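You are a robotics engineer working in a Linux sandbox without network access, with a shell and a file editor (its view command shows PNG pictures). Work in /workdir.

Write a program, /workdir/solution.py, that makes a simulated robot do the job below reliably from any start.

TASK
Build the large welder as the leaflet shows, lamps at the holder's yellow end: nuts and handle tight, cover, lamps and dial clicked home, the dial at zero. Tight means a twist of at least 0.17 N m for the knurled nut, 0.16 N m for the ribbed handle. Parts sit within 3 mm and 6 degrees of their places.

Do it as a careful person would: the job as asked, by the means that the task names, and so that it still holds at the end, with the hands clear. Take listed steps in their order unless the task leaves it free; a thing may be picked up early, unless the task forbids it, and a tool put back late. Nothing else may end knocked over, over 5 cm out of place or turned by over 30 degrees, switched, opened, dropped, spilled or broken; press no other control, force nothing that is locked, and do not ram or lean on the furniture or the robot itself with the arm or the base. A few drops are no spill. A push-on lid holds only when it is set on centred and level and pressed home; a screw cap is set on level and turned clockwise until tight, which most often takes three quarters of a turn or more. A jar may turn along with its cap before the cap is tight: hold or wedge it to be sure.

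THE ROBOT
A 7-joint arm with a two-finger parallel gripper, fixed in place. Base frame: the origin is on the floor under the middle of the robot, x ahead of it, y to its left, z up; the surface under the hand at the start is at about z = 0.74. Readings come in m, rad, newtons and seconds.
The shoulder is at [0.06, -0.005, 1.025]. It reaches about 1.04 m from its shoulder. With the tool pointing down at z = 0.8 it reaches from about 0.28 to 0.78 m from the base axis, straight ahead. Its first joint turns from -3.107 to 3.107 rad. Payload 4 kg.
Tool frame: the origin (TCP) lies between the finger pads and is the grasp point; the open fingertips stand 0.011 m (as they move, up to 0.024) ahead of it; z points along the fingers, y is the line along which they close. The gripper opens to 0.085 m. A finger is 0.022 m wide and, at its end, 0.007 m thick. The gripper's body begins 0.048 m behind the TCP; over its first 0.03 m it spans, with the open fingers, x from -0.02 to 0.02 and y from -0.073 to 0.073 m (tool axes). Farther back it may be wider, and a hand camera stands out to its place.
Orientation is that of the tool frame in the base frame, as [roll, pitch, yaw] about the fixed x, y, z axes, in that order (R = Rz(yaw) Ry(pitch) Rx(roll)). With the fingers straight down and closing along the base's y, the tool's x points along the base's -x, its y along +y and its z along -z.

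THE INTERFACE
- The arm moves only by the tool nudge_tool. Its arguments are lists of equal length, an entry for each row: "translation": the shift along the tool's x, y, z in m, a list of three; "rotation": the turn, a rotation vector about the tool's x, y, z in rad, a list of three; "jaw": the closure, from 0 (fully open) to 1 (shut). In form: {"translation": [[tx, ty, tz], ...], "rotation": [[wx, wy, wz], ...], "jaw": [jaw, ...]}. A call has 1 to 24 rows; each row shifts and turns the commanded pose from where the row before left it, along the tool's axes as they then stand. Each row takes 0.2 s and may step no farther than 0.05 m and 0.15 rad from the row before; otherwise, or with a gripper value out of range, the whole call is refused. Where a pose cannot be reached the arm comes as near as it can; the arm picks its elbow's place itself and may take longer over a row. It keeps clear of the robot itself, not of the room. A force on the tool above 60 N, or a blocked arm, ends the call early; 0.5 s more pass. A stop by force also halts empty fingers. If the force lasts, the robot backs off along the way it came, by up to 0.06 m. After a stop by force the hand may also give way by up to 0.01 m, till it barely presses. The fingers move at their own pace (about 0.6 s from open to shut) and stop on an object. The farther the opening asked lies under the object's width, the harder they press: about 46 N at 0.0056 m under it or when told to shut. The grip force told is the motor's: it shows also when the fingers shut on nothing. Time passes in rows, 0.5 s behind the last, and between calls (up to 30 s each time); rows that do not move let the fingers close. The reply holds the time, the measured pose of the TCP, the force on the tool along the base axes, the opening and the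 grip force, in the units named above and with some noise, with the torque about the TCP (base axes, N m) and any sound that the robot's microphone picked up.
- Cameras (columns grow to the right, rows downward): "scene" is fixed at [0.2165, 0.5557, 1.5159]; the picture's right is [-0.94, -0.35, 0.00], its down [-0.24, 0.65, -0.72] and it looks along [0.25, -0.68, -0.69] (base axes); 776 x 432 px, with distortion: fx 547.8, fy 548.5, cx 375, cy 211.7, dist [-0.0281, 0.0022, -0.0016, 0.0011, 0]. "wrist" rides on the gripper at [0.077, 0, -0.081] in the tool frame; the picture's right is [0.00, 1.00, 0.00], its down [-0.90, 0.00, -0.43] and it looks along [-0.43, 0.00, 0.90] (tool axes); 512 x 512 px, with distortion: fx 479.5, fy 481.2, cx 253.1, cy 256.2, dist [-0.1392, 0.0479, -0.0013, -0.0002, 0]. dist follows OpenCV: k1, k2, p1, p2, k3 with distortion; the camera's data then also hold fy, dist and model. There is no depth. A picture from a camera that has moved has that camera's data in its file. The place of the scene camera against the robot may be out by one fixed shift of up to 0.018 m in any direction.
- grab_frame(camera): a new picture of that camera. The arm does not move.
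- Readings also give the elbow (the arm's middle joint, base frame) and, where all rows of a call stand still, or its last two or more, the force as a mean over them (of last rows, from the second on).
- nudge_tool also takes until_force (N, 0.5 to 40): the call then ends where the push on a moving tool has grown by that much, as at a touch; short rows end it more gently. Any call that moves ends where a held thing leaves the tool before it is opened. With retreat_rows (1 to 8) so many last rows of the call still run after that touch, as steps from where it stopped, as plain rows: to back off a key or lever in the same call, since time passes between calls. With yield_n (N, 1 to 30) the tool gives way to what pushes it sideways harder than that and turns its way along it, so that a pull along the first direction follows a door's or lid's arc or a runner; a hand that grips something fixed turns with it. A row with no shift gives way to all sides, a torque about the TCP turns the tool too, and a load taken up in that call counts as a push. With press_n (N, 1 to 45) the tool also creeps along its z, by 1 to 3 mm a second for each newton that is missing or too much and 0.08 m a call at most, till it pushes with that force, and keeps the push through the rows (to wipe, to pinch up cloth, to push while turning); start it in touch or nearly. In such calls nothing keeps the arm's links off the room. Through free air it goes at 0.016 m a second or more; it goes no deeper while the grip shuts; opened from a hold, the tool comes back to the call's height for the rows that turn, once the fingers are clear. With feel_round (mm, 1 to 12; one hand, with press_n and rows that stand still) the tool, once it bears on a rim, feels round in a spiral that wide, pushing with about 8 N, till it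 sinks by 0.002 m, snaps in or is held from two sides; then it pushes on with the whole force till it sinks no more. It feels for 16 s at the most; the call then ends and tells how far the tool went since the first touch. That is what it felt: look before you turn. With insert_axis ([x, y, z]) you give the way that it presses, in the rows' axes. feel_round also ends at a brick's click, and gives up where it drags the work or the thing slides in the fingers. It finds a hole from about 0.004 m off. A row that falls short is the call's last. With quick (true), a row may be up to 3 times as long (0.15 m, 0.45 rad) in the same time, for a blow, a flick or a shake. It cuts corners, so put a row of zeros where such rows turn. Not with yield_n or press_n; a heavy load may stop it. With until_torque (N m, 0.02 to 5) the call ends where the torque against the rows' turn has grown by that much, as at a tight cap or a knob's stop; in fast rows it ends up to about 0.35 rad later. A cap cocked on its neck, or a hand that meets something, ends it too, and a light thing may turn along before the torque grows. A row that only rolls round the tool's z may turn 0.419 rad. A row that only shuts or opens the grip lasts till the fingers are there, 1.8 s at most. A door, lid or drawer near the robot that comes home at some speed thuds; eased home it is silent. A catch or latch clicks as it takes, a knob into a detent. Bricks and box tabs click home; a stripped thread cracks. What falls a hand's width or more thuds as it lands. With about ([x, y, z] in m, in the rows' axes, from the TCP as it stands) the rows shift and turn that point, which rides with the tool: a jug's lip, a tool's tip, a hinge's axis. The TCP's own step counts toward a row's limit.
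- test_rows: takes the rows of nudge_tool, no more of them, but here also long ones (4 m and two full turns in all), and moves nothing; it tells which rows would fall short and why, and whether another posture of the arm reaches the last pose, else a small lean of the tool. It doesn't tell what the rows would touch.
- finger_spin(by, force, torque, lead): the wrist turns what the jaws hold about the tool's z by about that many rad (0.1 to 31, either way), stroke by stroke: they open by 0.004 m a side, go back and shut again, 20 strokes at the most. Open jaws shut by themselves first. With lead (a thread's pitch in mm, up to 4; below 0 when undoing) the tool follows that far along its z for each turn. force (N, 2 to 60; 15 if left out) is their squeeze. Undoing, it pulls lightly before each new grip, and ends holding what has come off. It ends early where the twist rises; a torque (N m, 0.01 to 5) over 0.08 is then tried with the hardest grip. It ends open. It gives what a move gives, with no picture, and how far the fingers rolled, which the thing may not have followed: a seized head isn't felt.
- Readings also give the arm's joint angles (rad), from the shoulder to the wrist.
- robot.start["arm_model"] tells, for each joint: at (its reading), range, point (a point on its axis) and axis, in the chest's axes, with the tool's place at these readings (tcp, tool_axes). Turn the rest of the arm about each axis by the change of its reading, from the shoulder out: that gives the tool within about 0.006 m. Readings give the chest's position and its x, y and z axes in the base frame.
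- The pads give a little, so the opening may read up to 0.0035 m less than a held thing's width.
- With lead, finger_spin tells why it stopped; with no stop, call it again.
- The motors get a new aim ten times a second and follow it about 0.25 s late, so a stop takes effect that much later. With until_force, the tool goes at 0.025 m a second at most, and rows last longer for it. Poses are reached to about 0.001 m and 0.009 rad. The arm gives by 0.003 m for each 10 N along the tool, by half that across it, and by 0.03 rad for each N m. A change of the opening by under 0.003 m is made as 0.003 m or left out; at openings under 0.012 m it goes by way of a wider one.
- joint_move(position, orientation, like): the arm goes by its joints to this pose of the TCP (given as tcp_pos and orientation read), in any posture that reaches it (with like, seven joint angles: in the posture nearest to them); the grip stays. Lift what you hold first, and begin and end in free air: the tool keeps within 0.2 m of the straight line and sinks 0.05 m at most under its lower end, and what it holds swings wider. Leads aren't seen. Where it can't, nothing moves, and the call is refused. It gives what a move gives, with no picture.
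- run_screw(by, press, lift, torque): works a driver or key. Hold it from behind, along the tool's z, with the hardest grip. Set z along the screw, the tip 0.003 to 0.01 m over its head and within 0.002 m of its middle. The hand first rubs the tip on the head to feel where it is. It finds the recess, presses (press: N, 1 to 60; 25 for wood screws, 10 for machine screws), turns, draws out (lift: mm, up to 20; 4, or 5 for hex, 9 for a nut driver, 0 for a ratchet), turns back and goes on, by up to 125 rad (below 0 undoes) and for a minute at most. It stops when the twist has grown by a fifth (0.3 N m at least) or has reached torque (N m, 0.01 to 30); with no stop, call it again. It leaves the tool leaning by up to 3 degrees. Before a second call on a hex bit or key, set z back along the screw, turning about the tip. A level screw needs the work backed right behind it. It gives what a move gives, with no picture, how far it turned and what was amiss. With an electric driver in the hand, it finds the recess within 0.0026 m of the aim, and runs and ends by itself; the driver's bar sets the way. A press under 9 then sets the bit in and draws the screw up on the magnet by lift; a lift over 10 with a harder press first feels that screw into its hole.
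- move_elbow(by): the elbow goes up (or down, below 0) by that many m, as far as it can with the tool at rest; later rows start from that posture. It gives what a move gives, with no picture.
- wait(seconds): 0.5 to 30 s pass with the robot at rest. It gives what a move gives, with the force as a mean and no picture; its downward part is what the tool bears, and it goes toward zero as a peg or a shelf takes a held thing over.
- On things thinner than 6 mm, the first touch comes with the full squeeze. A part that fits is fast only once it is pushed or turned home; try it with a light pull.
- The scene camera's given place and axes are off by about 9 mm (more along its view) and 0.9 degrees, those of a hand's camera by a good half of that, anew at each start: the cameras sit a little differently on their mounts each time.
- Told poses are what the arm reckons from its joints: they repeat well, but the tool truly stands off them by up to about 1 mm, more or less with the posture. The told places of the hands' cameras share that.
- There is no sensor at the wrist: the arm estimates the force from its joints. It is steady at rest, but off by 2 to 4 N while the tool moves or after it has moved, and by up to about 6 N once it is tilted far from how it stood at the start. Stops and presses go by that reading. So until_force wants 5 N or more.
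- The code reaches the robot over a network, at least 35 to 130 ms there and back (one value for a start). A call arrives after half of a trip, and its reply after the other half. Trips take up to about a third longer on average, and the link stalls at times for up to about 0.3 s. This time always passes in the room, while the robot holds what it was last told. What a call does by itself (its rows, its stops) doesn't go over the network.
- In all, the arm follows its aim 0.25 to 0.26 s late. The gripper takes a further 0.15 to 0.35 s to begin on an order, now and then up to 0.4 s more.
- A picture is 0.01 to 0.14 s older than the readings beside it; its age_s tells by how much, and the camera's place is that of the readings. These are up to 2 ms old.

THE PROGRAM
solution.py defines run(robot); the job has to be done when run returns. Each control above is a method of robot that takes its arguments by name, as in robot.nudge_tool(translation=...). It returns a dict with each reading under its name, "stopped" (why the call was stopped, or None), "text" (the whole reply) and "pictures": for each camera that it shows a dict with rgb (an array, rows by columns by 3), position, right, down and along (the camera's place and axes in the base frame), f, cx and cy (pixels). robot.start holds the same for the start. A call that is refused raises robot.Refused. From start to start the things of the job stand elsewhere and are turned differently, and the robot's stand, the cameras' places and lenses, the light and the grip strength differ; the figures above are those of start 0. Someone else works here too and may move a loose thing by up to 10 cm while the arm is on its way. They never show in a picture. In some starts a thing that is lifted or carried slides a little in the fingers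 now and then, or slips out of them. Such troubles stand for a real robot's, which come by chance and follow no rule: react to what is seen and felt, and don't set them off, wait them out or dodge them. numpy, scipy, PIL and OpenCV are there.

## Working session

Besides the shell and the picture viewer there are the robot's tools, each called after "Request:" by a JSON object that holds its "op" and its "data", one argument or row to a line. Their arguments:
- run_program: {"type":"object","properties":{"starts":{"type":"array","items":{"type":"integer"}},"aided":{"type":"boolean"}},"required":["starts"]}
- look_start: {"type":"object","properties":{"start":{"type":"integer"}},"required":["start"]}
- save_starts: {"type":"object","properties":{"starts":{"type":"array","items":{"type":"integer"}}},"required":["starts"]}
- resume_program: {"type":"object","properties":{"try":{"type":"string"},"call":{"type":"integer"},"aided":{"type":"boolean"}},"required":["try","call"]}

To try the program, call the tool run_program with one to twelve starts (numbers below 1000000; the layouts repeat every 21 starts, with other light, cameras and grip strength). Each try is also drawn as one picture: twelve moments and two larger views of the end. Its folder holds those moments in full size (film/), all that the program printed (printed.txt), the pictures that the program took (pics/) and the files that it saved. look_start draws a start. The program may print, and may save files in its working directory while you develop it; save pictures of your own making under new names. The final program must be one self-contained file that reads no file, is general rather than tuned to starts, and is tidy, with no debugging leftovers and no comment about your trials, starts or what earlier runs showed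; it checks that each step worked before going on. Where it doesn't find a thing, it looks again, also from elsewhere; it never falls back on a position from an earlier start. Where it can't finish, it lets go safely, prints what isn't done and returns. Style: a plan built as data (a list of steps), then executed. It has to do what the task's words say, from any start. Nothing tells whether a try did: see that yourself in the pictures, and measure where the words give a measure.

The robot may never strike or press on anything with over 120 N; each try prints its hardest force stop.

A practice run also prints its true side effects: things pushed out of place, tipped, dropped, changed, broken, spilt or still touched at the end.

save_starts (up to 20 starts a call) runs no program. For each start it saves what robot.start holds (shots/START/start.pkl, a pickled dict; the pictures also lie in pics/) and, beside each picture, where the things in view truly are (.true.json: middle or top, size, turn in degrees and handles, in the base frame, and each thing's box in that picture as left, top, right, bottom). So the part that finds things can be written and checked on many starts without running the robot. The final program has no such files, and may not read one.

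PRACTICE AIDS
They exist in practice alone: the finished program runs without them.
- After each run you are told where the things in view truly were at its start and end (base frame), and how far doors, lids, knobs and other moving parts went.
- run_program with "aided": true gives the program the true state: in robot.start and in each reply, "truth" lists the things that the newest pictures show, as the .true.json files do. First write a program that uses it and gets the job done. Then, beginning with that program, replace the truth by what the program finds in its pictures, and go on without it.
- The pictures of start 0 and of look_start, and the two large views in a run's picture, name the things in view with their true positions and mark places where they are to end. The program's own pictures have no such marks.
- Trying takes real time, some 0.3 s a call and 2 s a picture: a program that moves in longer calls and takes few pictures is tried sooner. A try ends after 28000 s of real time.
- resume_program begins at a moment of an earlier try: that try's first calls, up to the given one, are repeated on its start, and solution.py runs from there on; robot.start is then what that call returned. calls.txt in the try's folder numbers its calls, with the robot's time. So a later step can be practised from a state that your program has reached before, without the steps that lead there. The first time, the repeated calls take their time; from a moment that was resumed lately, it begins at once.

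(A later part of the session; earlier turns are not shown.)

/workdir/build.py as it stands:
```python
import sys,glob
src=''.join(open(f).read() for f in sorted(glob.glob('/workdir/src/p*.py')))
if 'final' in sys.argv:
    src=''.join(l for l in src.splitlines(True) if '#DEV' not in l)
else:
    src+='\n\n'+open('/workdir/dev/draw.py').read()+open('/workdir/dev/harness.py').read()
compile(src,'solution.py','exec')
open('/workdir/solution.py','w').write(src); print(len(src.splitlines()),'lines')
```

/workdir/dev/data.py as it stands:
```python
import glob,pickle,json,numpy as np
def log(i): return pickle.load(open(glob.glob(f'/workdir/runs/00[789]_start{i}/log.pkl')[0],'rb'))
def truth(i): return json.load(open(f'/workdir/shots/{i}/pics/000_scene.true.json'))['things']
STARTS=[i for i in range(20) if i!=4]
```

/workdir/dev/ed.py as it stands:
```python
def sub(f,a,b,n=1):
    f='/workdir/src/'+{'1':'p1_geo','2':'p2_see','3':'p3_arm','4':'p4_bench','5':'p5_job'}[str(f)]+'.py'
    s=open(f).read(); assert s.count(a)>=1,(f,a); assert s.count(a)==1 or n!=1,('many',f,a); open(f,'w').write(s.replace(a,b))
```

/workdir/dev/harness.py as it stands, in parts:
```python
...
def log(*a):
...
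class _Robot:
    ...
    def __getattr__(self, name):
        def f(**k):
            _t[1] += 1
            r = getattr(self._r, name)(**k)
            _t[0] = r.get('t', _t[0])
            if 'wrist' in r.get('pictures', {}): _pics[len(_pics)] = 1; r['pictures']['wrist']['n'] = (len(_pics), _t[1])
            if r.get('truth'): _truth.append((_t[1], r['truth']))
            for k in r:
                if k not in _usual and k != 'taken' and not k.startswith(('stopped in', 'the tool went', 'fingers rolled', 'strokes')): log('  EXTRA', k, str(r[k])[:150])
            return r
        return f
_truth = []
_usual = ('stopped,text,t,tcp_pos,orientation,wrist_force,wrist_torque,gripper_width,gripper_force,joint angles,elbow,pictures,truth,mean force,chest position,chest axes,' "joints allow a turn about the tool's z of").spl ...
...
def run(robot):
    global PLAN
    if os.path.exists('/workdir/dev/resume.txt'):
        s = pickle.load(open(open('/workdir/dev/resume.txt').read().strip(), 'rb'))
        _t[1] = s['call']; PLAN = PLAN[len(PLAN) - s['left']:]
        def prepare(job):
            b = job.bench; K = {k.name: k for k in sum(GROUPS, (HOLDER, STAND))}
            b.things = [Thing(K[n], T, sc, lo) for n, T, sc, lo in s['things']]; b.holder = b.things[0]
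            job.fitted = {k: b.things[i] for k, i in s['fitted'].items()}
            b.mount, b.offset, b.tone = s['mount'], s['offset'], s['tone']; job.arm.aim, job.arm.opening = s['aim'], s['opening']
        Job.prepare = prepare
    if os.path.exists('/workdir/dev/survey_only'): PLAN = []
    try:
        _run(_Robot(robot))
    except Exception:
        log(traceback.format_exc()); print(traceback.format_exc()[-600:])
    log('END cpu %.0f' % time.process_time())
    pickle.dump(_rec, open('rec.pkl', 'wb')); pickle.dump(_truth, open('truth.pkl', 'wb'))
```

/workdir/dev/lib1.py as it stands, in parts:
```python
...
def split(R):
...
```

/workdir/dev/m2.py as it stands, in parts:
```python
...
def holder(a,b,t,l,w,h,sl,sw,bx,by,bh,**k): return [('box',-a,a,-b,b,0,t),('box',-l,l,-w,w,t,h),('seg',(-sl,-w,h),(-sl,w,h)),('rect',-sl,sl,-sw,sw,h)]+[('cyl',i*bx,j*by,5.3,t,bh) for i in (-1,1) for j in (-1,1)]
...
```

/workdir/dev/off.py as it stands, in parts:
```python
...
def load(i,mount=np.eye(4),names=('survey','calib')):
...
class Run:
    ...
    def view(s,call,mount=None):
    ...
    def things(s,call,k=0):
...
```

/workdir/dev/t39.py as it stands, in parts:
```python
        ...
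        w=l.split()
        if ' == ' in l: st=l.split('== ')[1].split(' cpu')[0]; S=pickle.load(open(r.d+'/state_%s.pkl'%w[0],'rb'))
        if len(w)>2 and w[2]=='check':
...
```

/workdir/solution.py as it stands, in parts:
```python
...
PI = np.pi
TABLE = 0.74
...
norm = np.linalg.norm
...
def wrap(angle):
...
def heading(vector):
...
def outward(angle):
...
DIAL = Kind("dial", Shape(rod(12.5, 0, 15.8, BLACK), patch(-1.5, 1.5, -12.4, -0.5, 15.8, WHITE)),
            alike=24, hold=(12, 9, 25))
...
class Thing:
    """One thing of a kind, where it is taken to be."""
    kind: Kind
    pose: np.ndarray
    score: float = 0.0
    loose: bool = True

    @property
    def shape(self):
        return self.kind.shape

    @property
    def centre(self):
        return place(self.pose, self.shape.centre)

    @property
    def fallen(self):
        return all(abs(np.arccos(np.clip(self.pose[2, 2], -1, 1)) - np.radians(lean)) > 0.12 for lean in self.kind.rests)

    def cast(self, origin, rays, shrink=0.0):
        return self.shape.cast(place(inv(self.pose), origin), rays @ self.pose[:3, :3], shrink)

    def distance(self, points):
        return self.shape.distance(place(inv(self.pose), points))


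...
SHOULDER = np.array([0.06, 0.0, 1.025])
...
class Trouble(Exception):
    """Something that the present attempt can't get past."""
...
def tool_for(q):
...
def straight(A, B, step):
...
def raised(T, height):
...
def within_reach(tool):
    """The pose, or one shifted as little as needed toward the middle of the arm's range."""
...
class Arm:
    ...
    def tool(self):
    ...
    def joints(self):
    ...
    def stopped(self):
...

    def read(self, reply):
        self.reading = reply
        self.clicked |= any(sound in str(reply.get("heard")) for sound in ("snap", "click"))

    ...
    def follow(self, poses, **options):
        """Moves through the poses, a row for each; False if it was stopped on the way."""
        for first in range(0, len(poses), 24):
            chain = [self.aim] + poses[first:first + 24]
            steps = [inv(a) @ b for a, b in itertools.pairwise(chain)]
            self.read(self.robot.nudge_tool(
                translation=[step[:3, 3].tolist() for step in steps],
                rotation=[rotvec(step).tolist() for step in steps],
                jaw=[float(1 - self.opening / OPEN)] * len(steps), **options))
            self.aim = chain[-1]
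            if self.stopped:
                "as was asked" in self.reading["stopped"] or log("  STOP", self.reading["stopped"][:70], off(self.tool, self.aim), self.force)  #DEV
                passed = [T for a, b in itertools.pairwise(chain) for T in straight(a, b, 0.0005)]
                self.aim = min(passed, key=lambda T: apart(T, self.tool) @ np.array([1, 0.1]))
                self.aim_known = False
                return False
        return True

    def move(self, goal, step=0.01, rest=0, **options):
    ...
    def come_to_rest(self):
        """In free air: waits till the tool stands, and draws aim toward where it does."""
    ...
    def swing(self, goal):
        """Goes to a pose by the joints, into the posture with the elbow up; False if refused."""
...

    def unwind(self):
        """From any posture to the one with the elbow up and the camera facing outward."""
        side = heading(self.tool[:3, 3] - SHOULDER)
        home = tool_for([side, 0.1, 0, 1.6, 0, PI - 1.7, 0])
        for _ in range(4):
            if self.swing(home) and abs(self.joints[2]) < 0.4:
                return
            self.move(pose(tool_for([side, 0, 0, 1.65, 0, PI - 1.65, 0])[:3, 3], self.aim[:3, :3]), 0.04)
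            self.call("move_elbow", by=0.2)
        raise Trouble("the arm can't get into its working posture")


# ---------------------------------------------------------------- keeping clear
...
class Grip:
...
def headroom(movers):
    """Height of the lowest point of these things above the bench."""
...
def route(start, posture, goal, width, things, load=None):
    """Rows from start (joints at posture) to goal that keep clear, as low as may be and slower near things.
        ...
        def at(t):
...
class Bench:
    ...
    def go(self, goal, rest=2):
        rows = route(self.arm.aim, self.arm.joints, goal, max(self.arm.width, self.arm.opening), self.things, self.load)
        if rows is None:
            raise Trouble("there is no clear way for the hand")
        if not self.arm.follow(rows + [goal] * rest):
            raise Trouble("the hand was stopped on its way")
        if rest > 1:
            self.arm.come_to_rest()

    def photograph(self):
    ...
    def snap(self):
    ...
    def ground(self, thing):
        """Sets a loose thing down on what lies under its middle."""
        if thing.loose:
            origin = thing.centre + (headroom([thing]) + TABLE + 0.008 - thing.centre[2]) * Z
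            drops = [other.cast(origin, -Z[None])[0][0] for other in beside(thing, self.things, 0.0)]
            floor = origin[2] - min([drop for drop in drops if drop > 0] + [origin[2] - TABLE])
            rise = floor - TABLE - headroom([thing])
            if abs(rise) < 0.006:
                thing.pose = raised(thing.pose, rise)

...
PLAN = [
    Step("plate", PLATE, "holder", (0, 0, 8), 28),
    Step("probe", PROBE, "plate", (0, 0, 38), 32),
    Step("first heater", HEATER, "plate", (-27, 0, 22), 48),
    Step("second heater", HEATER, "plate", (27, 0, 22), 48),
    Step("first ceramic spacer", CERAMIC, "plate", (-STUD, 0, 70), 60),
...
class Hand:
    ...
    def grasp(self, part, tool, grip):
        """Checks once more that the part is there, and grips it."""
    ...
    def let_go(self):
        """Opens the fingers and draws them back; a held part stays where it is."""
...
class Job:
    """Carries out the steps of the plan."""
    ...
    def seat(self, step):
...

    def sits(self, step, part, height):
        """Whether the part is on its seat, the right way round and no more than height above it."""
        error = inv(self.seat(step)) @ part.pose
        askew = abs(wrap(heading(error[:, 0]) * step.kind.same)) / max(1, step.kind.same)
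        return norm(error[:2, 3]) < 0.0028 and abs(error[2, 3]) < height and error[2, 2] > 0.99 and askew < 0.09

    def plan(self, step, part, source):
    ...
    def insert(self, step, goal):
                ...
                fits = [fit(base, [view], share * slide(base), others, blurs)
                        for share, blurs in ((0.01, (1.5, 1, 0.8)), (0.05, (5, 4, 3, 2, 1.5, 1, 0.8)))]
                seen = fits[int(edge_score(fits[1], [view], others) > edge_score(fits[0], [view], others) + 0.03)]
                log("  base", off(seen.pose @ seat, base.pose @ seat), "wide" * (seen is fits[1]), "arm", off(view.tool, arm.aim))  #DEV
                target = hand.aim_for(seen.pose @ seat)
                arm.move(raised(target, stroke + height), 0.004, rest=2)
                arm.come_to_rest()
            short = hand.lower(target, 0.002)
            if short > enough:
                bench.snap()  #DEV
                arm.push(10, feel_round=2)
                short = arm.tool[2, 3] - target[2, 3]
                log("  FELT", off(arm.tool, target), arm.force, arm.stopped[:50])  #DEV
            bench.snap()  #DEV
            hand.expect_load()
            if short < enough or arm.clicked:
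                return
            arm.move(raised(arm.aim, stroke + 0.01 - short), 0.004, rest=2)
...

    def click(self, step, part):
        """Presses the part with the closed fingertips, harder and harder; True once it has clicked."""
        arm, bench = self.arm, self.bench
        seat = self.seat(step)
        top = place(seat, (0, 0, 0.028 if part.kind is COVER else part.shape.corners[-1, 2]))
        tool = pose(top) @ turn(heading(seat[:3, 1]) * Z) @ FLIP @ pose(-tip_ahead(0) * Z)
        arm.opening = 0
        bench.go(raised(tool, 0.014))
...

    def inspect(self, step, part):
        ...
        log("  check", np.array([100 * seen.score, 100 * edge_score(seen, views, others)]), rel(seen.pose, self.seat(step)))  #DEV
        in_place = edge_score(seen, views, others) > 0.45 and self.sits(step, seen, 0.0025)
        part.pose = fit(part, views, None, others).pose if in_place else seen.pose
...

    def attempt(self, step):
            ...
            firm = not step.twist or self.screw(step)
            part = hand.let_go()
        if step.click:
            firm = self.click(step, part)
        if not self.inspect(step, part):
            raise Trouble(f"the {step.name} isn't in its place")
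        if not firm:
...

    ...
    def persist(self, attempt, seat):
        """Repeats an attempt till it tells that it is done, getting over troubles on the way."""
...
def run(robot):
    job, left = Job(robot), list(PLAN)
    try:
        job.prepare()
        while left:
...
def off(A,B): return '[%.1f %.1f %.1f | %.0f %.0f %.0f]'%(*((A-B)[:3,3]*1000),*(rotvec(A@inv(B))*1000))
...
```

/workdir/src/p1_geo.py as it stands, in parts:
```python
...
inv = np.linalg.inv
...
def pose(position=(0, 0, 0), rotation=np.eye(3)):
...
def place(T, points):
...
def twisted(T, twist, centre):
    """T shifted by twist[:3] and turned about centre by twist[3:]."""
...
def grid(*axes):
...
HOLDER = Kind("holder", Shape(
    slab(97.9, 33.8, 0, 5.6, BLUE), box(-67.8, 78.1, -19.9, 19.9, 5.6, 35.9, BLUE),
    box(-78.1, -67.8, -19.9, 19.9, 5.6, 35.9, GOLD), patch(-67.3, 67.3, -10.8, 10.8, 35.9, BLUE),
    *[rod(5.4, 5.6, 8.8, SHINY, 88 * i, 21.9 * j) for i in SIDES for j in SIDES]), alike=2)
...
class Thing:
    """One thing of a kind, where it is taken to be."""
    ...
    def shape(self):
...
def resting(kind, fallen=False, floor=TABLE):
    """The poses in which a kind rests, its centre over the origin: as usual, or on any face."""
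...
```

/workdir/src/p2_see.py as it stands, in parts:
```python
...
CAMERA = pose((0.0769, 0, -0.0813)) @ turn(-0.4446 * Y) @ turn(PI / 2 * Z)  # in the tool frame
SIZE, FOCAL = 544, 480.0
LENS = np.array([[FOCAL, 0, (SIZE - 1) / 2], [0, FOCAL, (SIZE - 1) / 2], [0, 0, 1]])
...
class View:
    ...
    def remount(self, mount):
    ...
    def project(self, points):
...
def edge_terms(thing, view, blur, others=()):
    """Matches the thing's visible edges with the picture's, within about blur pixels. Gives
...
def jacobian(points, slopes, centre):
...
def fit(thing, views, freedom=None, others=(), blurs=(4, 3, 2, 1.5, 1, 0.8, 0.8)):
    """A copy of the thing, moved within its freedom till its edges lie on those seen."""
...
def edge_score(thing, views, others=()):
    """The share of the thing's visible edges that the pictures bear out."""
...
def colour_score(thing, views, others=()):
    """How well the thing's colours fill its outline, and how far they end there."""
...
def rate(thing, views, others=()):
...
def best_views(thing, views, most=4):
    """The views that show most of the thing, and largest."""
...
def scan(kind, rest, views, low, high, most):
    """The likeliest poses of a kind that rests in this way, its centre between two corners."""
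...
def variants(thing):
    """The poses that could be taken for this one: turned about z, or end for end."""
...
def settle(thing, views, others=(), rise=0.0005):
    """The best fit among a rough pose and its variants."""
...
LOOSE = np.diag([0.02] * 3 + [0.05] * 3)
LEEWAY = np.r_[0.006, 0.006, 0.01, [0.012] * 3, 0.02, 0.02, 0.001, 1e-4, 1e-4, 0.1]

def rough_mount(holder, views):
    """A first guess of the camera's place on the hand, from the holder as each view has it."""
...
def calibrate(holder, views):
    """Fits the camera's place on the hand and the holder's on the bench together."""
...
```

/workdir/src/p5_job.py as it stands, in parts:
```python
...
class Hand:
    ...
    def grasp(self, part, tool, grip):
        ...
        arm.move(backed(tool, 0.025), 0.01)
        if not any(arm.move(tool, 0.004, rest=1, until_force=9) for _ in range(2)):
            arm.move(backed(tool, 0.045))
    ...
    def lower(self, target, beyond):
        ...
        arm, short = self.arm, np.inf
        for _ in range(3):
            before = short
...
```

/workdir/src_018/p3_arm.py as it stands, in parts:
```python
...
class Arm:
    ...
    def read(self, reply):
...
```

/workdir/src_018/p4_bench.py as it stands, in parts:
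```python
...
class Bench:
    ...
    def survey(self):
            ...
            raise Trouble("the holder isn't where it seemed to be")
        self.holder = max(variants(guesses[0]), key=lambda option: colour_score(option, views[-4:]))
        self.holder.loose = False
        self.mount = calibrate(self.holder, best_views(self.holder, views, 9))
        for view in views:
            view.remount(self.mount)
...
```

View /workdir/view/a.png

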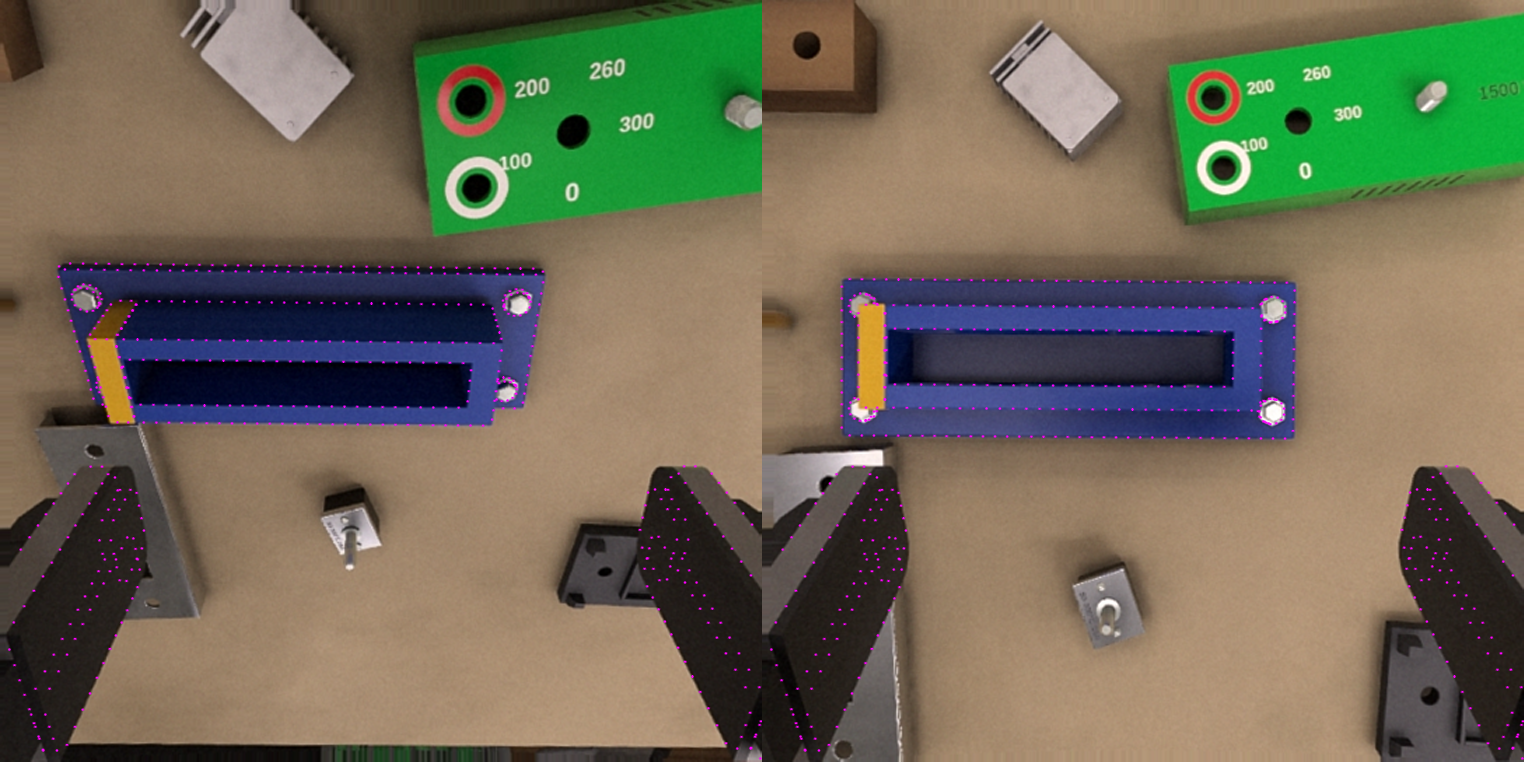

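```bash
cd /workdir/dev; export OMP_NUM_THREADS=1 OPENBLAS_NUM_THREADS=1; cat > t52.py <<'E'
# stability of the calibration
from off import *
rng=np.random.default_rng(1)
for name in sys.argv[1:]:
    r=Run(name.replace('_','_start')); cs=[q['n'][1] for q in r.rec if not q['things']]
    views=[r.view(c,np.eye(4)) for c in cs]; H0=r.things(cs[-1],1)[0]; M=r.rec[-1]['mount']; res=[]
    for k in range(5):
        for v in views: v.remount(np.eye(4))
        middle=H0.centre+rng.normal(0,.01,3)
        g=scan(HOLDER,*resting(HOLDER),views[-4:],middle-.08,middle+.08,1)
        h=max(variants(g[0]),key=lambda o:colour_score(o,views[-4:])); B=best_views(h,views,9)
        m=calibrate(h,B); w=np.concatenate([edge_terms(v.fingers,v,.8)[3] for v in B])
        tcp=(CAMERA@m@inv(M)@inv(CAMERA))[:3,3]*1000
        res.append('%s %s e%.0f f%.0f'%(np.round(tcp,1),np.round((h.centre-H0.centre)*1000,1),100*edge_score(h,B),100*w.mean()))
    from collections import Counter
    print(name,len(B),'; '.join('%s x%d'%a for a in Counter(res).items()).replace('  ',' ').replace('  ',' '),flush=True)
E
(python3 t52.py 018_21 018_22 018_23 018_26 018_28 018_30 > /tmp/a1 & python3 t52.py 018_31 018_33 018_36 018_37 018_38 018_39 > /tmp/a2; wait); cat /tmp/a1 /tmp/a2 | cut -c1-260
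```

```text
018_21 6 [-0. 0. 0.] [ 0. -0. -0.] e82 f68 x2; [0. 0. 0.] [-0. 0. -0.] e82 f68 x1; [ 0. 0. -0.] [ 0. -0. -0.] e82 f68 x1; [0. 0. 0.] [-0. -0. -0.] e82 f68 x1
018_22 6 [ 0. 0. -0.] [-0. 0. -0.] e81 f65 x1; [-0. 0. -0.] [-0. 0. -0.] e81 f66 x1; [-0. 0. 0.] [-0. 0. 0.] e81 f66 x1; [-0. 0. 0.] [-0. 0. -0.] e81 f66 x1; [ 0. -0. 0.] [0. 0. 0.] e81 f66 x1
018_23 6 [ 0. 0. -0.] [-0. -0. 0.] e83 f58 x1; [-0. 0. 0.] [-0. -0. -0.] e83 f58 x1; [-0. 0. -0.] [-0. -0. 0.] e83 f58 x1; [-0. 0. 0.] [ 0. -0. -0.] e83 f58 x1; [-0. 0. -0.] [ 0. -0. -0.] e83 f58 x1
018_26 8 [-0. 0. 0.] [-0. 0. -0.] e76 f48 x1; [-0. 0. 0.] [ 0. -0. -0.] e76 f48 x1; [ 0. 0. -0.] [ 0. -0. -0.] e76 f48 x1; [ 0. 0. -0.] [ 0. -0. 0.] e76 f48 x1; [0. 0. 0.] [ 0. -0. -0.] e76 f48 x1
018_28 6 [-0. -0. -0.] [ 0. 0. -0.] e77 f55 x1; [-0. -0. -0.] [-0. 0. 0.] e77 f55 x1; [-0. -0. -0.] [0. 0. 0.] e77 f55 x2; [-0. -0. -0.] [ 0. -0. 0.] e77 f55 x1
018_30 6 [-0. 0. 0.] [ 0. -0. 0.] e82 f69 x1; [-0. 0. 0.] [ 0. -0. -0.] e82 f69 x3; [-0. -0. 0.] [ 0. -0. 0.] e82 f69 x1
018_31 7 [-0.9 -0.7 1. ] [-0. -0. -0.6] e80 f65 x5
018_33 6 [-0.1 -0.1 0.4] [-0.1 -0.1 -0.1] e79 f64 x3; [-0.1 -0.1 0.3] [-0.1 -0.1 -0.1] e79 f63 x1; [-2.4 -1.3 1. ] [-0.1 -0.9 -0.9] e72 f46 x1
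018_36 7 [ 2.2 1.5 -1.2] [0.1 0.8 0.5] e82 f70 x5
018_37 8 [ 0. -0. 0.] [ 0. 0. -0.] e82 f70 x1; [ 0. -0. 0.] [0. 0. 0.] e82 f70 x1; [ 0. -0. 0.] [ 0. -0. 0.] e82 f70 x2; [ 0. -0. -0.] [0. 0. 0.] e82 f70 x1
018_38 7 [-0. 0. -0.] [-0. -0. 0.] e81 f62 x1; [-0. -0. 0.] [ 0. 0. -0.] e81 f62 x1; [-0. -0. 0.] [0. 0. 0.] e81 f62 x1; [-0. 0. -0.] [ 0. -0. 0.] e81 f62 x1; [ 0. 0. -0.] [-0. -0. 0.] e81 f62 x1
018_39 6 [0. 0. 0.] [ 0. -0. -0.] e77 f70 x1; [-0. 0. 0.] [-0. -0. -0.] e77 f70 x1; [-0. -0. -0.] [ 0. -0. -0.] e77 f70 x1; [0. 0. 0.] [-0. -0. -0.] e77 f70 x1; [ 0. -0. -0.] [ 0. -0. 0.] e77 f70 x1
```

```bash
cd /workdir/dev; export OMP_NUM_THREADS=1 OPENBLAS_NUM_THREADS=1; python3 - <<'E'
s=open('/workdir/src/p2_see.py').read()
a=s.index("def rough_mount(holder, views):")
s=s[:a]+'''def corrected(holder, errors):
    """The camera's mount and the holder, given six errors of each."""
    return twisted(np.eye(4), errors[:6], np.zeros(3)), Thing(HOLDER, twisted(holder.pose, errors[6:], holder.centre), loose=False)


def rough_errors(holder, views):
    """A first guess of those errors, from the holder as each view has it."""
    seen = []
    for view in views:
        for guess in scan(HOLDER, *resting(HOLDER), [view], holder.centre - 0.05, holder.centre + 0.05, 1):
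            own = rate(fit(settle(guess, [view]), [view], LOOSE, blurs=(4, 4, 3, 3, 2, 2, 1, 1)), [view])
            if own.score > 0.5:
                seen.append((view, view.project(place(own.pose, own.shape.corners))))

    def misfit(errors):
        mount, moved = corrected(holder, errors)
        local = [place(inv(view.told @ mount) @ moved.pose, moved.shape.corners) for view, _ in seen]
        offsets = [FOCAL * p[:, :2] / p[:, 2:] + LENS[:2, 2] - pixels for p, (_, pixels) in zip(local, seen)]
        return np.r_[np.ravel(offsets), errors / LEEWAY]

    return least_squares(misfit, np.zeros(12), x_scale=LEEWAY, loss="soft_l1").x


def fine_errors(holder, views, errors):
    """Improves the errors by the edges of holder and fingers; also gives how well these then agree."""
    for blur in (4, 4, 3, 3, 2, 2, 1.5, 1.5, 1, 1, 0.8, 0.8, 0.8):
        mount, moved = corrected(holder, errors)
        stiffness, pull, agreement = np.diag(LEEWAY ** -2.0), -errors / LEEWAY ** 2, 0.0
        for view in views:
            view.remount(mount)
            for thing in (moved, view.fingers):
                points, slopes, offsets, weights = edge_terms(thing, view, blur)
                camera = -jacobian(place(inv(view.pose), points), slopes @ view.pose[:3, :3], 0)
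                J = np.c_[camera, (thing is moved) * jacobian(points, slopes, holder.centre)]
                stiffness = stiffness + (J.T * weights) @ J / blur ** 2
                pull = pull + J.T @ (weights * offsets) / blur ** 2
                agreement += weights.sum()
        errors = errors + np.linalg.solve(stiffness, pull) * (1.4 if blur > 1 else 1)
    return errors, agreement


def calibrate(holder, views):
    """Fits the camera's place on the hand and the holder's on the bench together. The fingers
    have several edges side by side, so that is tried with the camera swung a little to each side."""
    rough, shifts = rough_errors(holder, views), (0, -0.004, 0.004)
    tries = [fine_errors(holder, views, rough + np.r_[x, y, 0, y / 0.3, -x / 0.3, [0] * 7]) for x, y in grid(shifts, shifts)]
    log("calib", [round(agreement) for _, agreement in tries])  #DEV
    return corrected(holder, max(tries, key=lambda option: option[1])[0])
'''
open('/workdir/src/p2_see.py','w').write(s)
from ed import sub
sub(4,'''        self.holder = max(variants(guesses[0]), key=lambda option: colour_score(option, views[-4:]))
        self.holder.loose = False
        self.mount = calibrate(self.holder, best_views(self.holder, views, 9))
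''','''        holder = max(variants(guesses[0]), key=lambda option: colour_score(option, views[-4:]))
        self.mount, self.holder = calibrate(holder, best_views(holder, views, 9))
''')
s=open('t52.py').read()
s=s.replace("m=calibrate(h,B);","m,h=calibrate(h,B); [v.remount(m) for v in B];").replace("range(5)","range(2)").replace("np.round(tcp,1),","np.round(tcp,1)+0,").replace("*1000,1),100","*1000,1)+0,100")
open('t52.py','w').write(s)
E
time (python3 t52.py 018_21 018_22 018_23 018_26 018_28 018_30 > /tmp/a1 & python3 t52.py 018_31 018_33 018_36 018_37 018_38 018_39 > /tmp/a2; wait); cat /tmp/a1 /tmp/a2 | awk 'NR%3!=2' | cut -c1-200
```

```text
calib [2521, 2450, 2446, 2345, 2237, 2316, 2357, 2274, 2253]
018_21 6 [0. 0. 0.] [0. 0. 0.] e82 f68 x2
calib [3103, 3104, 3089, 2735, 2595, 2737, 2622, 2525, 2645]
018_22 7 [0. 0. 0.] [0. 0. 0.] e81 f66 x2
calib [2504, 2504, 2494, 2216, 2045, 2171, 2162, 2169, 2218]
018_23 6 [0. 0. 0.] [0. 0. 0.] e83 f58 x2
calib [2619, 2486, 2621, 2492, 2156, 2266, 2224, 2215, 2285]
018_26 8 [0. 0. 0.] [0. 0. 0.] e76 f48 x2
calib [2370, 2370, 2372, 1999, 1919, 2046, 2117, 2088, 1982]
018_28 6 [0. 0. 0.] [0. 0. 0.] e77 f55 x2
calib [2591, 2437, 2574, 2432, 2383, 2316, 2352, 2331, 2367]
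018_30 6 [0. 0. 0.] [0. 0. 0.] e82 f68 x1; [0. 0. 0.] [0. 0. 0.] e82 f69 x1
calib [3130, 3130, 3127, 2650, 2503, 2546, 2751, 2519, 2555]
018_31 7 [-0.9 -0.7 1. ] [ 0. 0. -0.6] e80 f65 x2
calib [2641, 2642, 2627, 2458, 2310, 2226, 2515, 2358, 2179]
018_33 6 [-0.1 -0.1 0.4] [-0.1 -0.1 -0.2] e79 f64 x2
calib [2952, 2953, 2783, 2615, 2490, 2621, 2688, 2610, 2565]
018_36 7 [ 2.2 1.5 -1.2] [0.1 0.8 0.5] e82 f69 x1; [ 2.2 1.5 -1.2] [0.1 0.8 0.5] e82 f70 x1
calib [3472, 3295, 3339, 3426, 3122, 3164, 3095, 2988, 3095]
018_37 8 [0. 0. 0.] [0. 0. 0.] e82 f70 x2
calib [2795, 2795, 2796, 2468, 2355, 2489, 2509, 2441, 2414]
018_38 7 [0. 0. 0.] [0. 0. 0.] e81 f62 x2
calib [2407, 2218, 2395, 2210, 2116, 2128, 2254, 2151, 2095]
018_39 6 [0. 0. 0.] [0. 0. 0.] e77 f70 x2
real	0m54.644s
user	1m46.054s
sys	0m0.387s
```

```bash
cd /workdir/dev; export OMP_NUM_THREADS=1 OPENBLAS_NUM_THREADS=1; python3 - <<'E'
from ed import sub
sub(2,'''    rough, shifts = rough_errors(holder, views), (0, -0.004, 0.004)
    tries = [fine_errors(holder, views, rough + np.r_[x, y, 0, y / 0.3, -x / 0.3, [0] * 7]) for x, y in grid(shifts, shifts)]
    log("calib", [round(agreement) for _, agreement in tries])  #DEV
    return corrected(holder, max(tries, key=lambda option: option[1])[0])
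''','''    best = fine_errors(holder, views, rough_errors(holder, views))
    for reach in (0.004, 0.0025, 0.0015):
        for x, y, z in reach * np.vstack([np.eye(3), -np.eye(3)]):
            other = fine_errors(holder, views, best[0] + np.r_[x, y, z / 2, y / 0.3, -x / 0.3, [0] * 7])
            other[1] > best[1] + 20 and log("calib", round(best[1]), round(other[1]))  #DEV
            best = max(best, other, key=lambda option: option[1])
    return corrected(holder, best[0])
''')
s=open('t52.py').read()
s=s.replace("rng=np.random.default_rng(1)","""rng=np.random.default_rng(1)
import off as O; O.log=lambda *a:0; _r=O.rough_errors
def noisy(h,v):
    x,y,z=rng.normal(0,.003,3); return _r(h,v)+np.r_[x,y,z/2,y/.3,-x/.3,[0]*7]
O.rough_errors=noisy""").replace("range(2)","range(3)")
open('t52.py','w').write(s)
E
time (python3 t52.py 018_21 018_22 018_23 018_26 018_28 018_30 > /tmp/a1 & python3 t52.py 018_31 018_33 018_36 018_37 018_38 018_39 > /tmp/a2; wait); cat /tmp/a1 /tmp/a2 | cut -c1-200
```

```text
018_21 6 [0. 0. 0.] [0. 0. 0.] e82 f68 x3
018_22 6 [0. 0. 0.] [0. 0. 0.] e81 f66 x3
018_23 6 [0. 0. 0.] [0. 0. 0.] e83 f58 x3
018_26 8 [0. 0. 0.] [0. 0. 0.] e76 f48 x3
018_28 6 [0. 0. 0.] [0. 0. 0.] e77 f55 x3
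018_30 6 [0. 0. 0.] [0. 0. 0.] e82 f69 x3
018_31 7 [-0.9 -0.7 1. ] [ 0. 0. -0.6] e80 f65 x3
018_33 6 [-0.1 -0.1 0.4] [-0.1 -0.1 -0.2] e79 f64 x3
018_36 7 [ 2.2 1.5 -1.2] [0.1 0.8 0.5] e82 f70 x2; [ 2.2 1.5 -1.2] [0.1 0.8 0.5] e82 f69 x1
018_37 8 [0. 0. 0.] [0. 0. 0.] e82 f70 x2; [ 0. 0. -0.1] [0. 0. 0.1] e82 f70 x1
018_38 7 [0. 0. 0.] [0. 0. 0.] e81 f62 x3
018_39 6 [ 0. 0. -0.1] [0. 0. 0.] e77 f71 x2; [0. 0. 0.] [0. 0. 0.] e77 f70 x1
real	2m10.927s
user	4m11.932s
sys	0m0.502s
```

```bash
cd /workdir/dev; for s in 21 22 23 26 28 30 31 33 36 37 38 39; do echo -n "$s chk: "; grep " check " ../runs/018_start$s/log.txt | sed 's/.*\] \[//; s/ |.*//' | awk '{printf "%s ",$3}' | cut -c1-110; echo -n "   down: "; grep " down " ../runs/018_start$s/log.txt | awk '{printf "%s ",$4}' | cut -c1-130; done
```

```text
21 chk: 0.5 0.0 0.1 0.1 0.2 -0.3 0.0 -0.1 -0.2 0.0 0.8 -0.1 0.6 0.4 -0.1 -0.4 -0.0 0.2 0.0 
   down: -0.7 0.5 0.2 0.3 -0.2 -0.0 -0.6 -0.8 -0.1 -0.4 -0.0 -0.1 6.6 0.6 6.6 3.1 0.0 1.1 1.6 -0.1 0.3 0.3 0.5 -0.0 0.1 4.5 
22 chk: 0.1 0.2 -0.1 0.1 -0.2 0.1 -0.1 -0.0 0.2 0.4 0.5 0.6 0.4 1.0 -0.5 -0.1 22.9 -1.0 -1.2 -0.6 
   down: 0.1 -0.3 -0.5 -0.5 -0.8 -1.1 0.1 0.3 -0.7 -0.7 0.0 -0.1 6.4 6.5 2.3 2.1 0.9 4.1 4.5 4.0 1.2 -0.4 1.1 -0.8 0.9 -0.7 4.3 
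23 chk: 0.2 -0.2 0.2 0.2 0.3 0.0 0.1 -0.3 -0.1 -0.2 0.9 0.1 1.9 0.8 0.4 -0.2 -0.4 -0.2 -0.0 
   down: 0.0 0.7 -0.6 0.1 -0.2 0.1 -0.1 -0.4 2.1 0.1 0.2 6.5 6.6 3.3 2.0 1.4 3.6 
26 chk: 0.4 0.4 0.2 0.0 0.0 0.8 -0.2 -0.3 -0.1 0.0 0.4 1.0 0.9 0.8 -0.4 -0.6 -0.7 -0.7 -0.3 
   down: 0.6 -0.4 -1.5 -0.7 -0.7 -0.9 -0.8 30.7 -0.9 -0.4 6.3 6.1 2.6 0.7 1.1 0.9 -0.8 8.9 0.0 0.0 0.8 -0.0 3.1 
28 chk: 0.4 0.0 0.5 0.2 0.2 0.5 0.2 -0.1 0.5 0.2 0.1 1.1 1.2 0.9 3.3 2.7 3.5 
   down: 0.2 -0.3 -0.9 -0.8 -0.7 -0.7 0.2 -1.0 -1.5 0.3 6.5 6.5 3.1 2.6 7.6 4.3 
30 chk: -0.7 -0.5 -0.9 -0.5 -0.1 -0.5 -1.0 -0.6 -0.2 -0.5 -0.4 -0.3 0.3 0.3 -0.9 -0.7 -1.2 -1.5 -0.6 
   down: 0.1 0.0 0.5 -0.5 -0.9 -0.4 -0.9 -1.2 -0.7 -0.8 -0.7 -0.3 6.0 6.3 3.6 5.0 0.5 1.0 -0.7 8.4 8.3 8.7 0.8 -1.5 0.6 0.3 -0.4 0.1 4.0 
31 chk: -0.1 -0.5 -0.5 -0.3 0.2 0.4 0.1 -0.0 0.1 0.2 -0.1 -0.0 
   down: 1.2 -0.4 -1.0 -0.7 -0.8 -0.6 -0.0 -0.1 -0.4 0.9 6.7 6.6 
33 chk: 0.1 0.0 -0.4 -0.2 0.3 0.2 -0.1 0.5 0.2 -0.3 0.6 0.4 3.6 3.8 3.9 3.8 
   down: -0.6 -1.2 -2.0 -2.0 -1.7 -1.4 -0.8 -0.8 -1.2 -1.0 0.4 5.1 5.4 1.2 
36 chk: 0.4 0.4 0.9 0.7 0.9 0.4 0.3 0.8 1.1 -0.3 1.0 0.9 1.5 1.4 0.1 -0.1 -0.8 0.4 0.4 
   down: -0.2 -0.1 0.4 0.7 -1.2 0.6 34.9 -0.6 -0.6 -0.2 5.6 5.8 4.2 5.1 1.0 -0.9 0.0 -0.7 2.1 0.6 -0.6 2.6 -1.1 -2.2 4.2 
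37 chk: 0.5 0.1 0.4 0.2 0.4 0.5 0.0 -0.3 -0.4 0.2 0.1 0.4 0.5 0.6 0.1 -0.4 -0.9 -0.3 -0.0 
   down: 0.6 0.7 -0.1 -0.5 -0.3 -0.6 0.1 -0.5 0.1 0.1 -0.1 6.7 6.7 2.6 1.0 1.4 1.6 2.1 -0.3 0.9 -0.6 0.8 -1.0 -0.1 5.0 
38 chk: -0.4 -0.3 -0.2 -0.1 -0.2 0.5 -0.2 -0.8 -0.1 -0.1 -0.2 0.3 0.7 1.1 -0.4 -0.3 -0.2 -0.3 -0.3 
   down: 0.6 0.4 0.1 -0.2 -1.0 -0.7 -0.4 -0.6 -0.4 0.2 0.5 6.6 6.5 2.8 6.1 6.2 1.0 2.3 
39 chk: 0.5 -0.4 0.6 0.0 0.6 0.8 0.6 -0.2 1.0 0.6 0.8 0.5 0.7 0.9 -0.2 1.2 0.8 
   down: 0.5 0.1 -0.3 -0.7 0.8 -0.5 0.4 -0.2 -1.8 0.2 6.7 6.7 3.7 1.3 3.2 7.7 7.6 -0.5 0.0 7.7 7.1 4.5 -0.4 -0.3 7.7 7.7 6.8 1.4 0.1 
```

```bash
cd /workdir/dev; export OMP_NUM_THREADS=1 OPENBLAS_NUM_THREADS=1; python3 - <<'E'
from ed import sub
# posture
sub(3,'''    def read(self, reply):
''','''    @property
    def fell_short(self):
        return "out of reach" in self.reading["text"]

    @property
    def cramped(self):
        """Whether a joint has come to its end, or the wrist has rolled over on passing its straight posture."""
        roll, pitch = self.joints[4:6]
        return self.fell_short or abs(pitch) > 0.3 and abs(roll) > (2.7 if pitch > 0 else 1.8)

    def read(self, reply):
''')
sub(3,'''            if self.stopped:
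                "as was asked" in self.reading["stopped"] or log("  STOP", self.reading["stopped"][:70], off(self.tool, self.aim), self.force)  #DEV
                passed = [T for a, b in itertools.pairwise(chain) for T in straight(a, b, 0.0005)]
''','''            if self.stopped or self.fell_short:
                "as was asked" in self.stopped or log("  STOP", self.stopped[:70], off(self.tool, self.aim), self.force)  #DEV
                passed = [T for a, b in itertools.pairwise(chain) for T in straight(a, b, 0.0005)]
                passed = [self.tool] if self.fell_short else passed
''')
sub(3,'''    def unwind(self):
        """From any posture to the one with the elbow up and the camera facing outward."""
        side = heading(self.tool[:3, 3] - SHOULDER)
        home = tool_for([side, 0.1, 0, 1.6, 0, PI - 1.7, 0])
        for _ in range(4):
            if self.swing(home) and abs(self.joints[2]) < 0.4:
                return
''','''    def unwind(self):
        """Up from the work, and from any posture to the one with the elbow up and the camera facing outward."""
        for _ in range(6):
            if self.aim[2, 3] < 1.05:
                self.move(within_reach(raised(self.aim, 1.1 - self.aim[2, 3])), 0.04)
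        side = heading(self.tool[:3, 3] - SHOULDER)
        home = tool_for([side, 0.1, 0, 1.6, 0, PI - 1.7, 0])
        log("  UNWIND", self.joints)  #DEV
        for _ in range(4):
            if self.swing(home) and abs(self.joints[2]) < 0.4 and not self.cramped:
                return
''')
sub(4,'''        rows = route(self.arm.aim, self.arm.joints, goal, max(self.arm.width, self.arm.opening), self.things, self.load)
        if rows is None:
            raise Trouble("there is no clear way for the hand")
        if not self.arm.follow(rows + [goal] * rest):
            raise Trouble("the hand was stopped on its way")
        if rest > 1:
            self.arm.come_to_rest()
''','''        """Takes the hand to the goal by a clear way, and the arm out of a cramped posture."""
        arm = self.arm
        for _ in range(3):
            if arm.cramped:
                arm.unwind()
            rows = route(arm.aim, arm.joints, goal, max(arm.width, arm.opening), self.things, self.load)
            if rows is None:
                raise Trouble("there is no clear way for the hand")
            arrived = arm.follow(rows + [goal] * rest)
            if arm.stopped or not arm.cramped:
                break
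        if not arrived:
            raise Trouble("the hand was stopped on its way")
        if rest > 1:
            arm.come_to_rest()
''')
# floor level
sub(4,'''        """Sets a loose thing down on what lies under its middle."""
''','''        """Sets a loose thing down on what lies under its middle, unless that is the work."""
''')
sub(4,'''+ [origin[2] - TABLE])
            rise = floor - TABLE - headroom([thing])
            if abs(rise) < 0.006:
''','''+ [origin[2] - self.holder.pose[2, 3]])
            rise = floor - TABLE - headroom([thing])
            if abs(rise) < 0.006 and floor < TABLE + 0.04:
''')
# shallow pockets
sub(5,"            if short > enough:\n                bench.snap()  #DEV","            if short > min(enough, stroke - 0.0035):\n                bench.snap()  #DEV")
# dial
sub(5,'''    def sits(self, step, part, height):
        """Whether the part is on its seat, the right way round and no more than height above it."""
        error = inv(self.seat(step)) @ part.pose
        askew = abs(wrap(heading(error[:, 0]) * step.kind.same)) / max(1, step.kind.same)
        return norm(error[:2, 3]) < 0.0028 and abs(error[2, 3]) < height and error[2, 2] > 0.99 and askew < 0.09
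''','''    def askew(self, step, at):
        """By what angle a part at this pose is turned from the right way round."""
        return wrap(heading((inv(self.seat(step)) @ at)[:, 0]) * step.kind.same) / max(1, step.kind.same)

    def sits(self, step, part, height, angle=0.09):
        """Whether the part is on its seat, no more than height above it and no more than angle askew."""
        error = inv(self.seat(step)) @ part.pose
        return (norm(error[:2, 3]) < 0.0028 and abs(error[2, 3]) < height and error[2, 2] > 0.99
                and abs(self.askew(step, part.pose)) < angle)
''')
sub(5,"self.sits(step, seen, 0.0025)","self.sits(step, seen, 0.0027)")
sub(5,'''    def click(self, step, part):
''','''    def set_pointer(self, step, part):
        """Grips the dial where it sits and turns it to zero."""
        arm, plan = self.arm, self.plan(step, part, part.pose)
        if plan is None:
            return part
        self.hand.grasp(part, *plan[:2])
        held = arm.aim @ self.bench.load.pose
        log("  TURN", self.askew(step, held))  #DEV
        arm.move(twisted(arm.aim, np.r_[0, 0, 0, -self.askew(step, held) * Z], held[:3, 3]), 0.003, rest=2, until_torque=0.4)
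        log("  turned", arm.stopped, arm.reading["wrist_torque"], self.askew(step, arm.tool @ self.bench.load.pose))  #DEV
        return self.hand.let_go()

    def click(self, step, part):
''')
sub(5,'''            part = hand.let_go()
        if step.click:
''','''            part = hand.let_go()
        elif part.kind is DIAL and abs(self.askew(step, part.pose)) > 0.04:
            part = self.set_pointer(step, part)
        if step.click:
''')
s=open('harness.py').read()
s=s.replace("""        Job.prepare = prepare
""","""        Job.prepare = prepare
        if s.get('clicked'):
            _c = Job.carry_out
            def carry_out(job, step):
                Job.carry_out = _c; job.arm.clicked = True; job.persist(partial(job.attempt, step), job.seat(step))
            Job.carry_out = carry_out
        if s.get('steps'): PLAN[s['steps']:] = []
""").replace("_t[1] = s['call']; PLAN = PLAN[len(PLAN) - s['left']:]","_t[1] = s['call']; todo = PLAN[len(PLAN) - s['left']:][:s.get('steps', 99)]; globals()['_todo'] = todo").replace("        if s.get('steps'): PLAN[s['steps']:] = []\n","")
s=s.replace("            if r.get('truth')","            print(_t[1], name, np.round(r.get('joint angles', []), 2).tolist(), file=_jl, flush=True)\n            if r.get('truth')").replace("_truth = []","_truth = []; _jl = open('joints.txt', 'w'); _todo = None")
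open('harness.py','w').write(s)
sub(5,"    job, left = Job(robot), list(PLAN)\n","    job, left = Job(robot), list(PLAN)\n    left = _todo or left  #DEV\n")
E
cat > mkstate.py <<'E'
# mkstate.py RUN_START stateCall call [clicked] [steps=n]: a state with the things as recorded just after call
from off import *
r=Run(sys.argv[1].replace('_','_start')); S=pickle.load(open(r.d+'/state_%s.pkl'%sys.argv[2],'rb')); c=int(sys.argv[3])
if c!=S['call']:
    q=r.rec[r.at[c]+1]; old=S['things']; S['things']=q['things']; S['aim']=r.rec[r.at[c]]['tool']; S['call']=c
    S['fitted']={k:min([j for j,t in enumerate(q['things']) if t[0]==old[i][0]],key=lambda j:norm(q['things'][j][1]-old[i][1])) for k,i in S['fitted'].items()}
for a in sys.argv[4:]: S[a.split('=')[0]]=int((a+'=1').split('=')[1])
pickle.dump(S,open('/workdir/dev/state.pkl','wb')); open('/workdir/dev/resume.txt','w').write('/workdir/dev/state.pkl')
E
python3 mkstate.py 018_38 466 501 clicked; cd ..; python3 build.py; grep -n "PLAN" solution.py | cut -c1-140
```

```text
1958 lines
5:pictures, and PLAN is then carried out step by step, each step being checked.
1422:PLAN = [
1443:BASES = {name for step in PLAN for name in (step.base, step.axis)}
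1784:        bench, done = self.bench, [step for step in PLAN if step.name in self.fitted]
1866:    job, left = Job(robot), list(PLAN)
1937:    global PLAN
1940:        _t[1] = s['call']; todo = PLAN[len(PLAN) - s['left']:][:s.get('steps', 99)]; globals()['_todo'] = todo
1952:    if os.path.exists('/workdir/dev/survey_only'): PLAN = []
```

Request:
{"op": "resume_program", "data": {
  "try": "018_start38",
  "call": 501,
  "aided": true
}}

```text
start 38: the program ran to its end; ended at 1584 s after 172 calls; force stops 0; side effects: none; picture: runs/019_start38/film.png
truly, at the start (base frame, m): large heating plate middle [0.665, -0.002, 0.805], turned -89.0 degrees; cartridge heater middle [0.67, 0.129, 0.772], turned -159.0 degrees; cartridge heater middle [0.817, 0.1, 0.772], turned -44.0 degrees; temperature probe middle [0.472, 0.011, 0.764], turned -73.0 degrees; ceramic spacer middle [0.523, -0.061, 0.752], turned -41.0 degrees; short spacer middle [0.761, -0.15, 0.747], turned -45.0 degrees; ceramic spacer middle [0.573, 0.041, 0.752], turned 131.0 degrees; short spacer middle [0.729, 0.174, 0.747], turned -81.0 degrees; heat shield middle [0.479, -0.232, 0.747], turned -88.0 degrees; mounting flange middle [0.467, -0.475, 0.747], turned -75.0 degrees; long-spindle thermostat middle [0.369, -0.288, 0.759], turned 130.0 degrees; finned cooler middle [0.712, -0.214, 0.748], turned 78.0 degrees; knurled nut middle [0.584, -0.471, 0.746], turned -18.0 degrees; knurled nut middle [0.591, -0.556, 0.746], turned -3.0 degrees; large welder cover middle [0.722, -0.343, 0.76], turned -117.0 degrees; red panel lamp middle [0.725, -0.038, 0.766], turned -90.0 degrees
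truly, at the end (base frame, m): large heating plate middle [0.6, -0.19, 0.813], turned -89.0 degrees; ceramic spacer middle [0.601, -0.245, 0.83], turned -100.0 degrees; heat shield middle [0.601, -0.189, 0.836], turned -90.0 degrees; mounting flange middle [0.6, -0.19, 0.865], turned -88.0 degrees; large welder cover middle [0.6, -0.19, 0.886], turned -88.0 degrees; red panel lamp middle [0.613, -0.131, 0.896], turned -90.0 degrees; white panel lamp middle [0.585, -0.131, 0.896], turned -42.0 degrees; heat dial middle [0.599, -0.163, 0.902], turned -89.0 degrees; ribbed handle middle [0.601, -0.214, 0.941], turned 97.0 degrees
```

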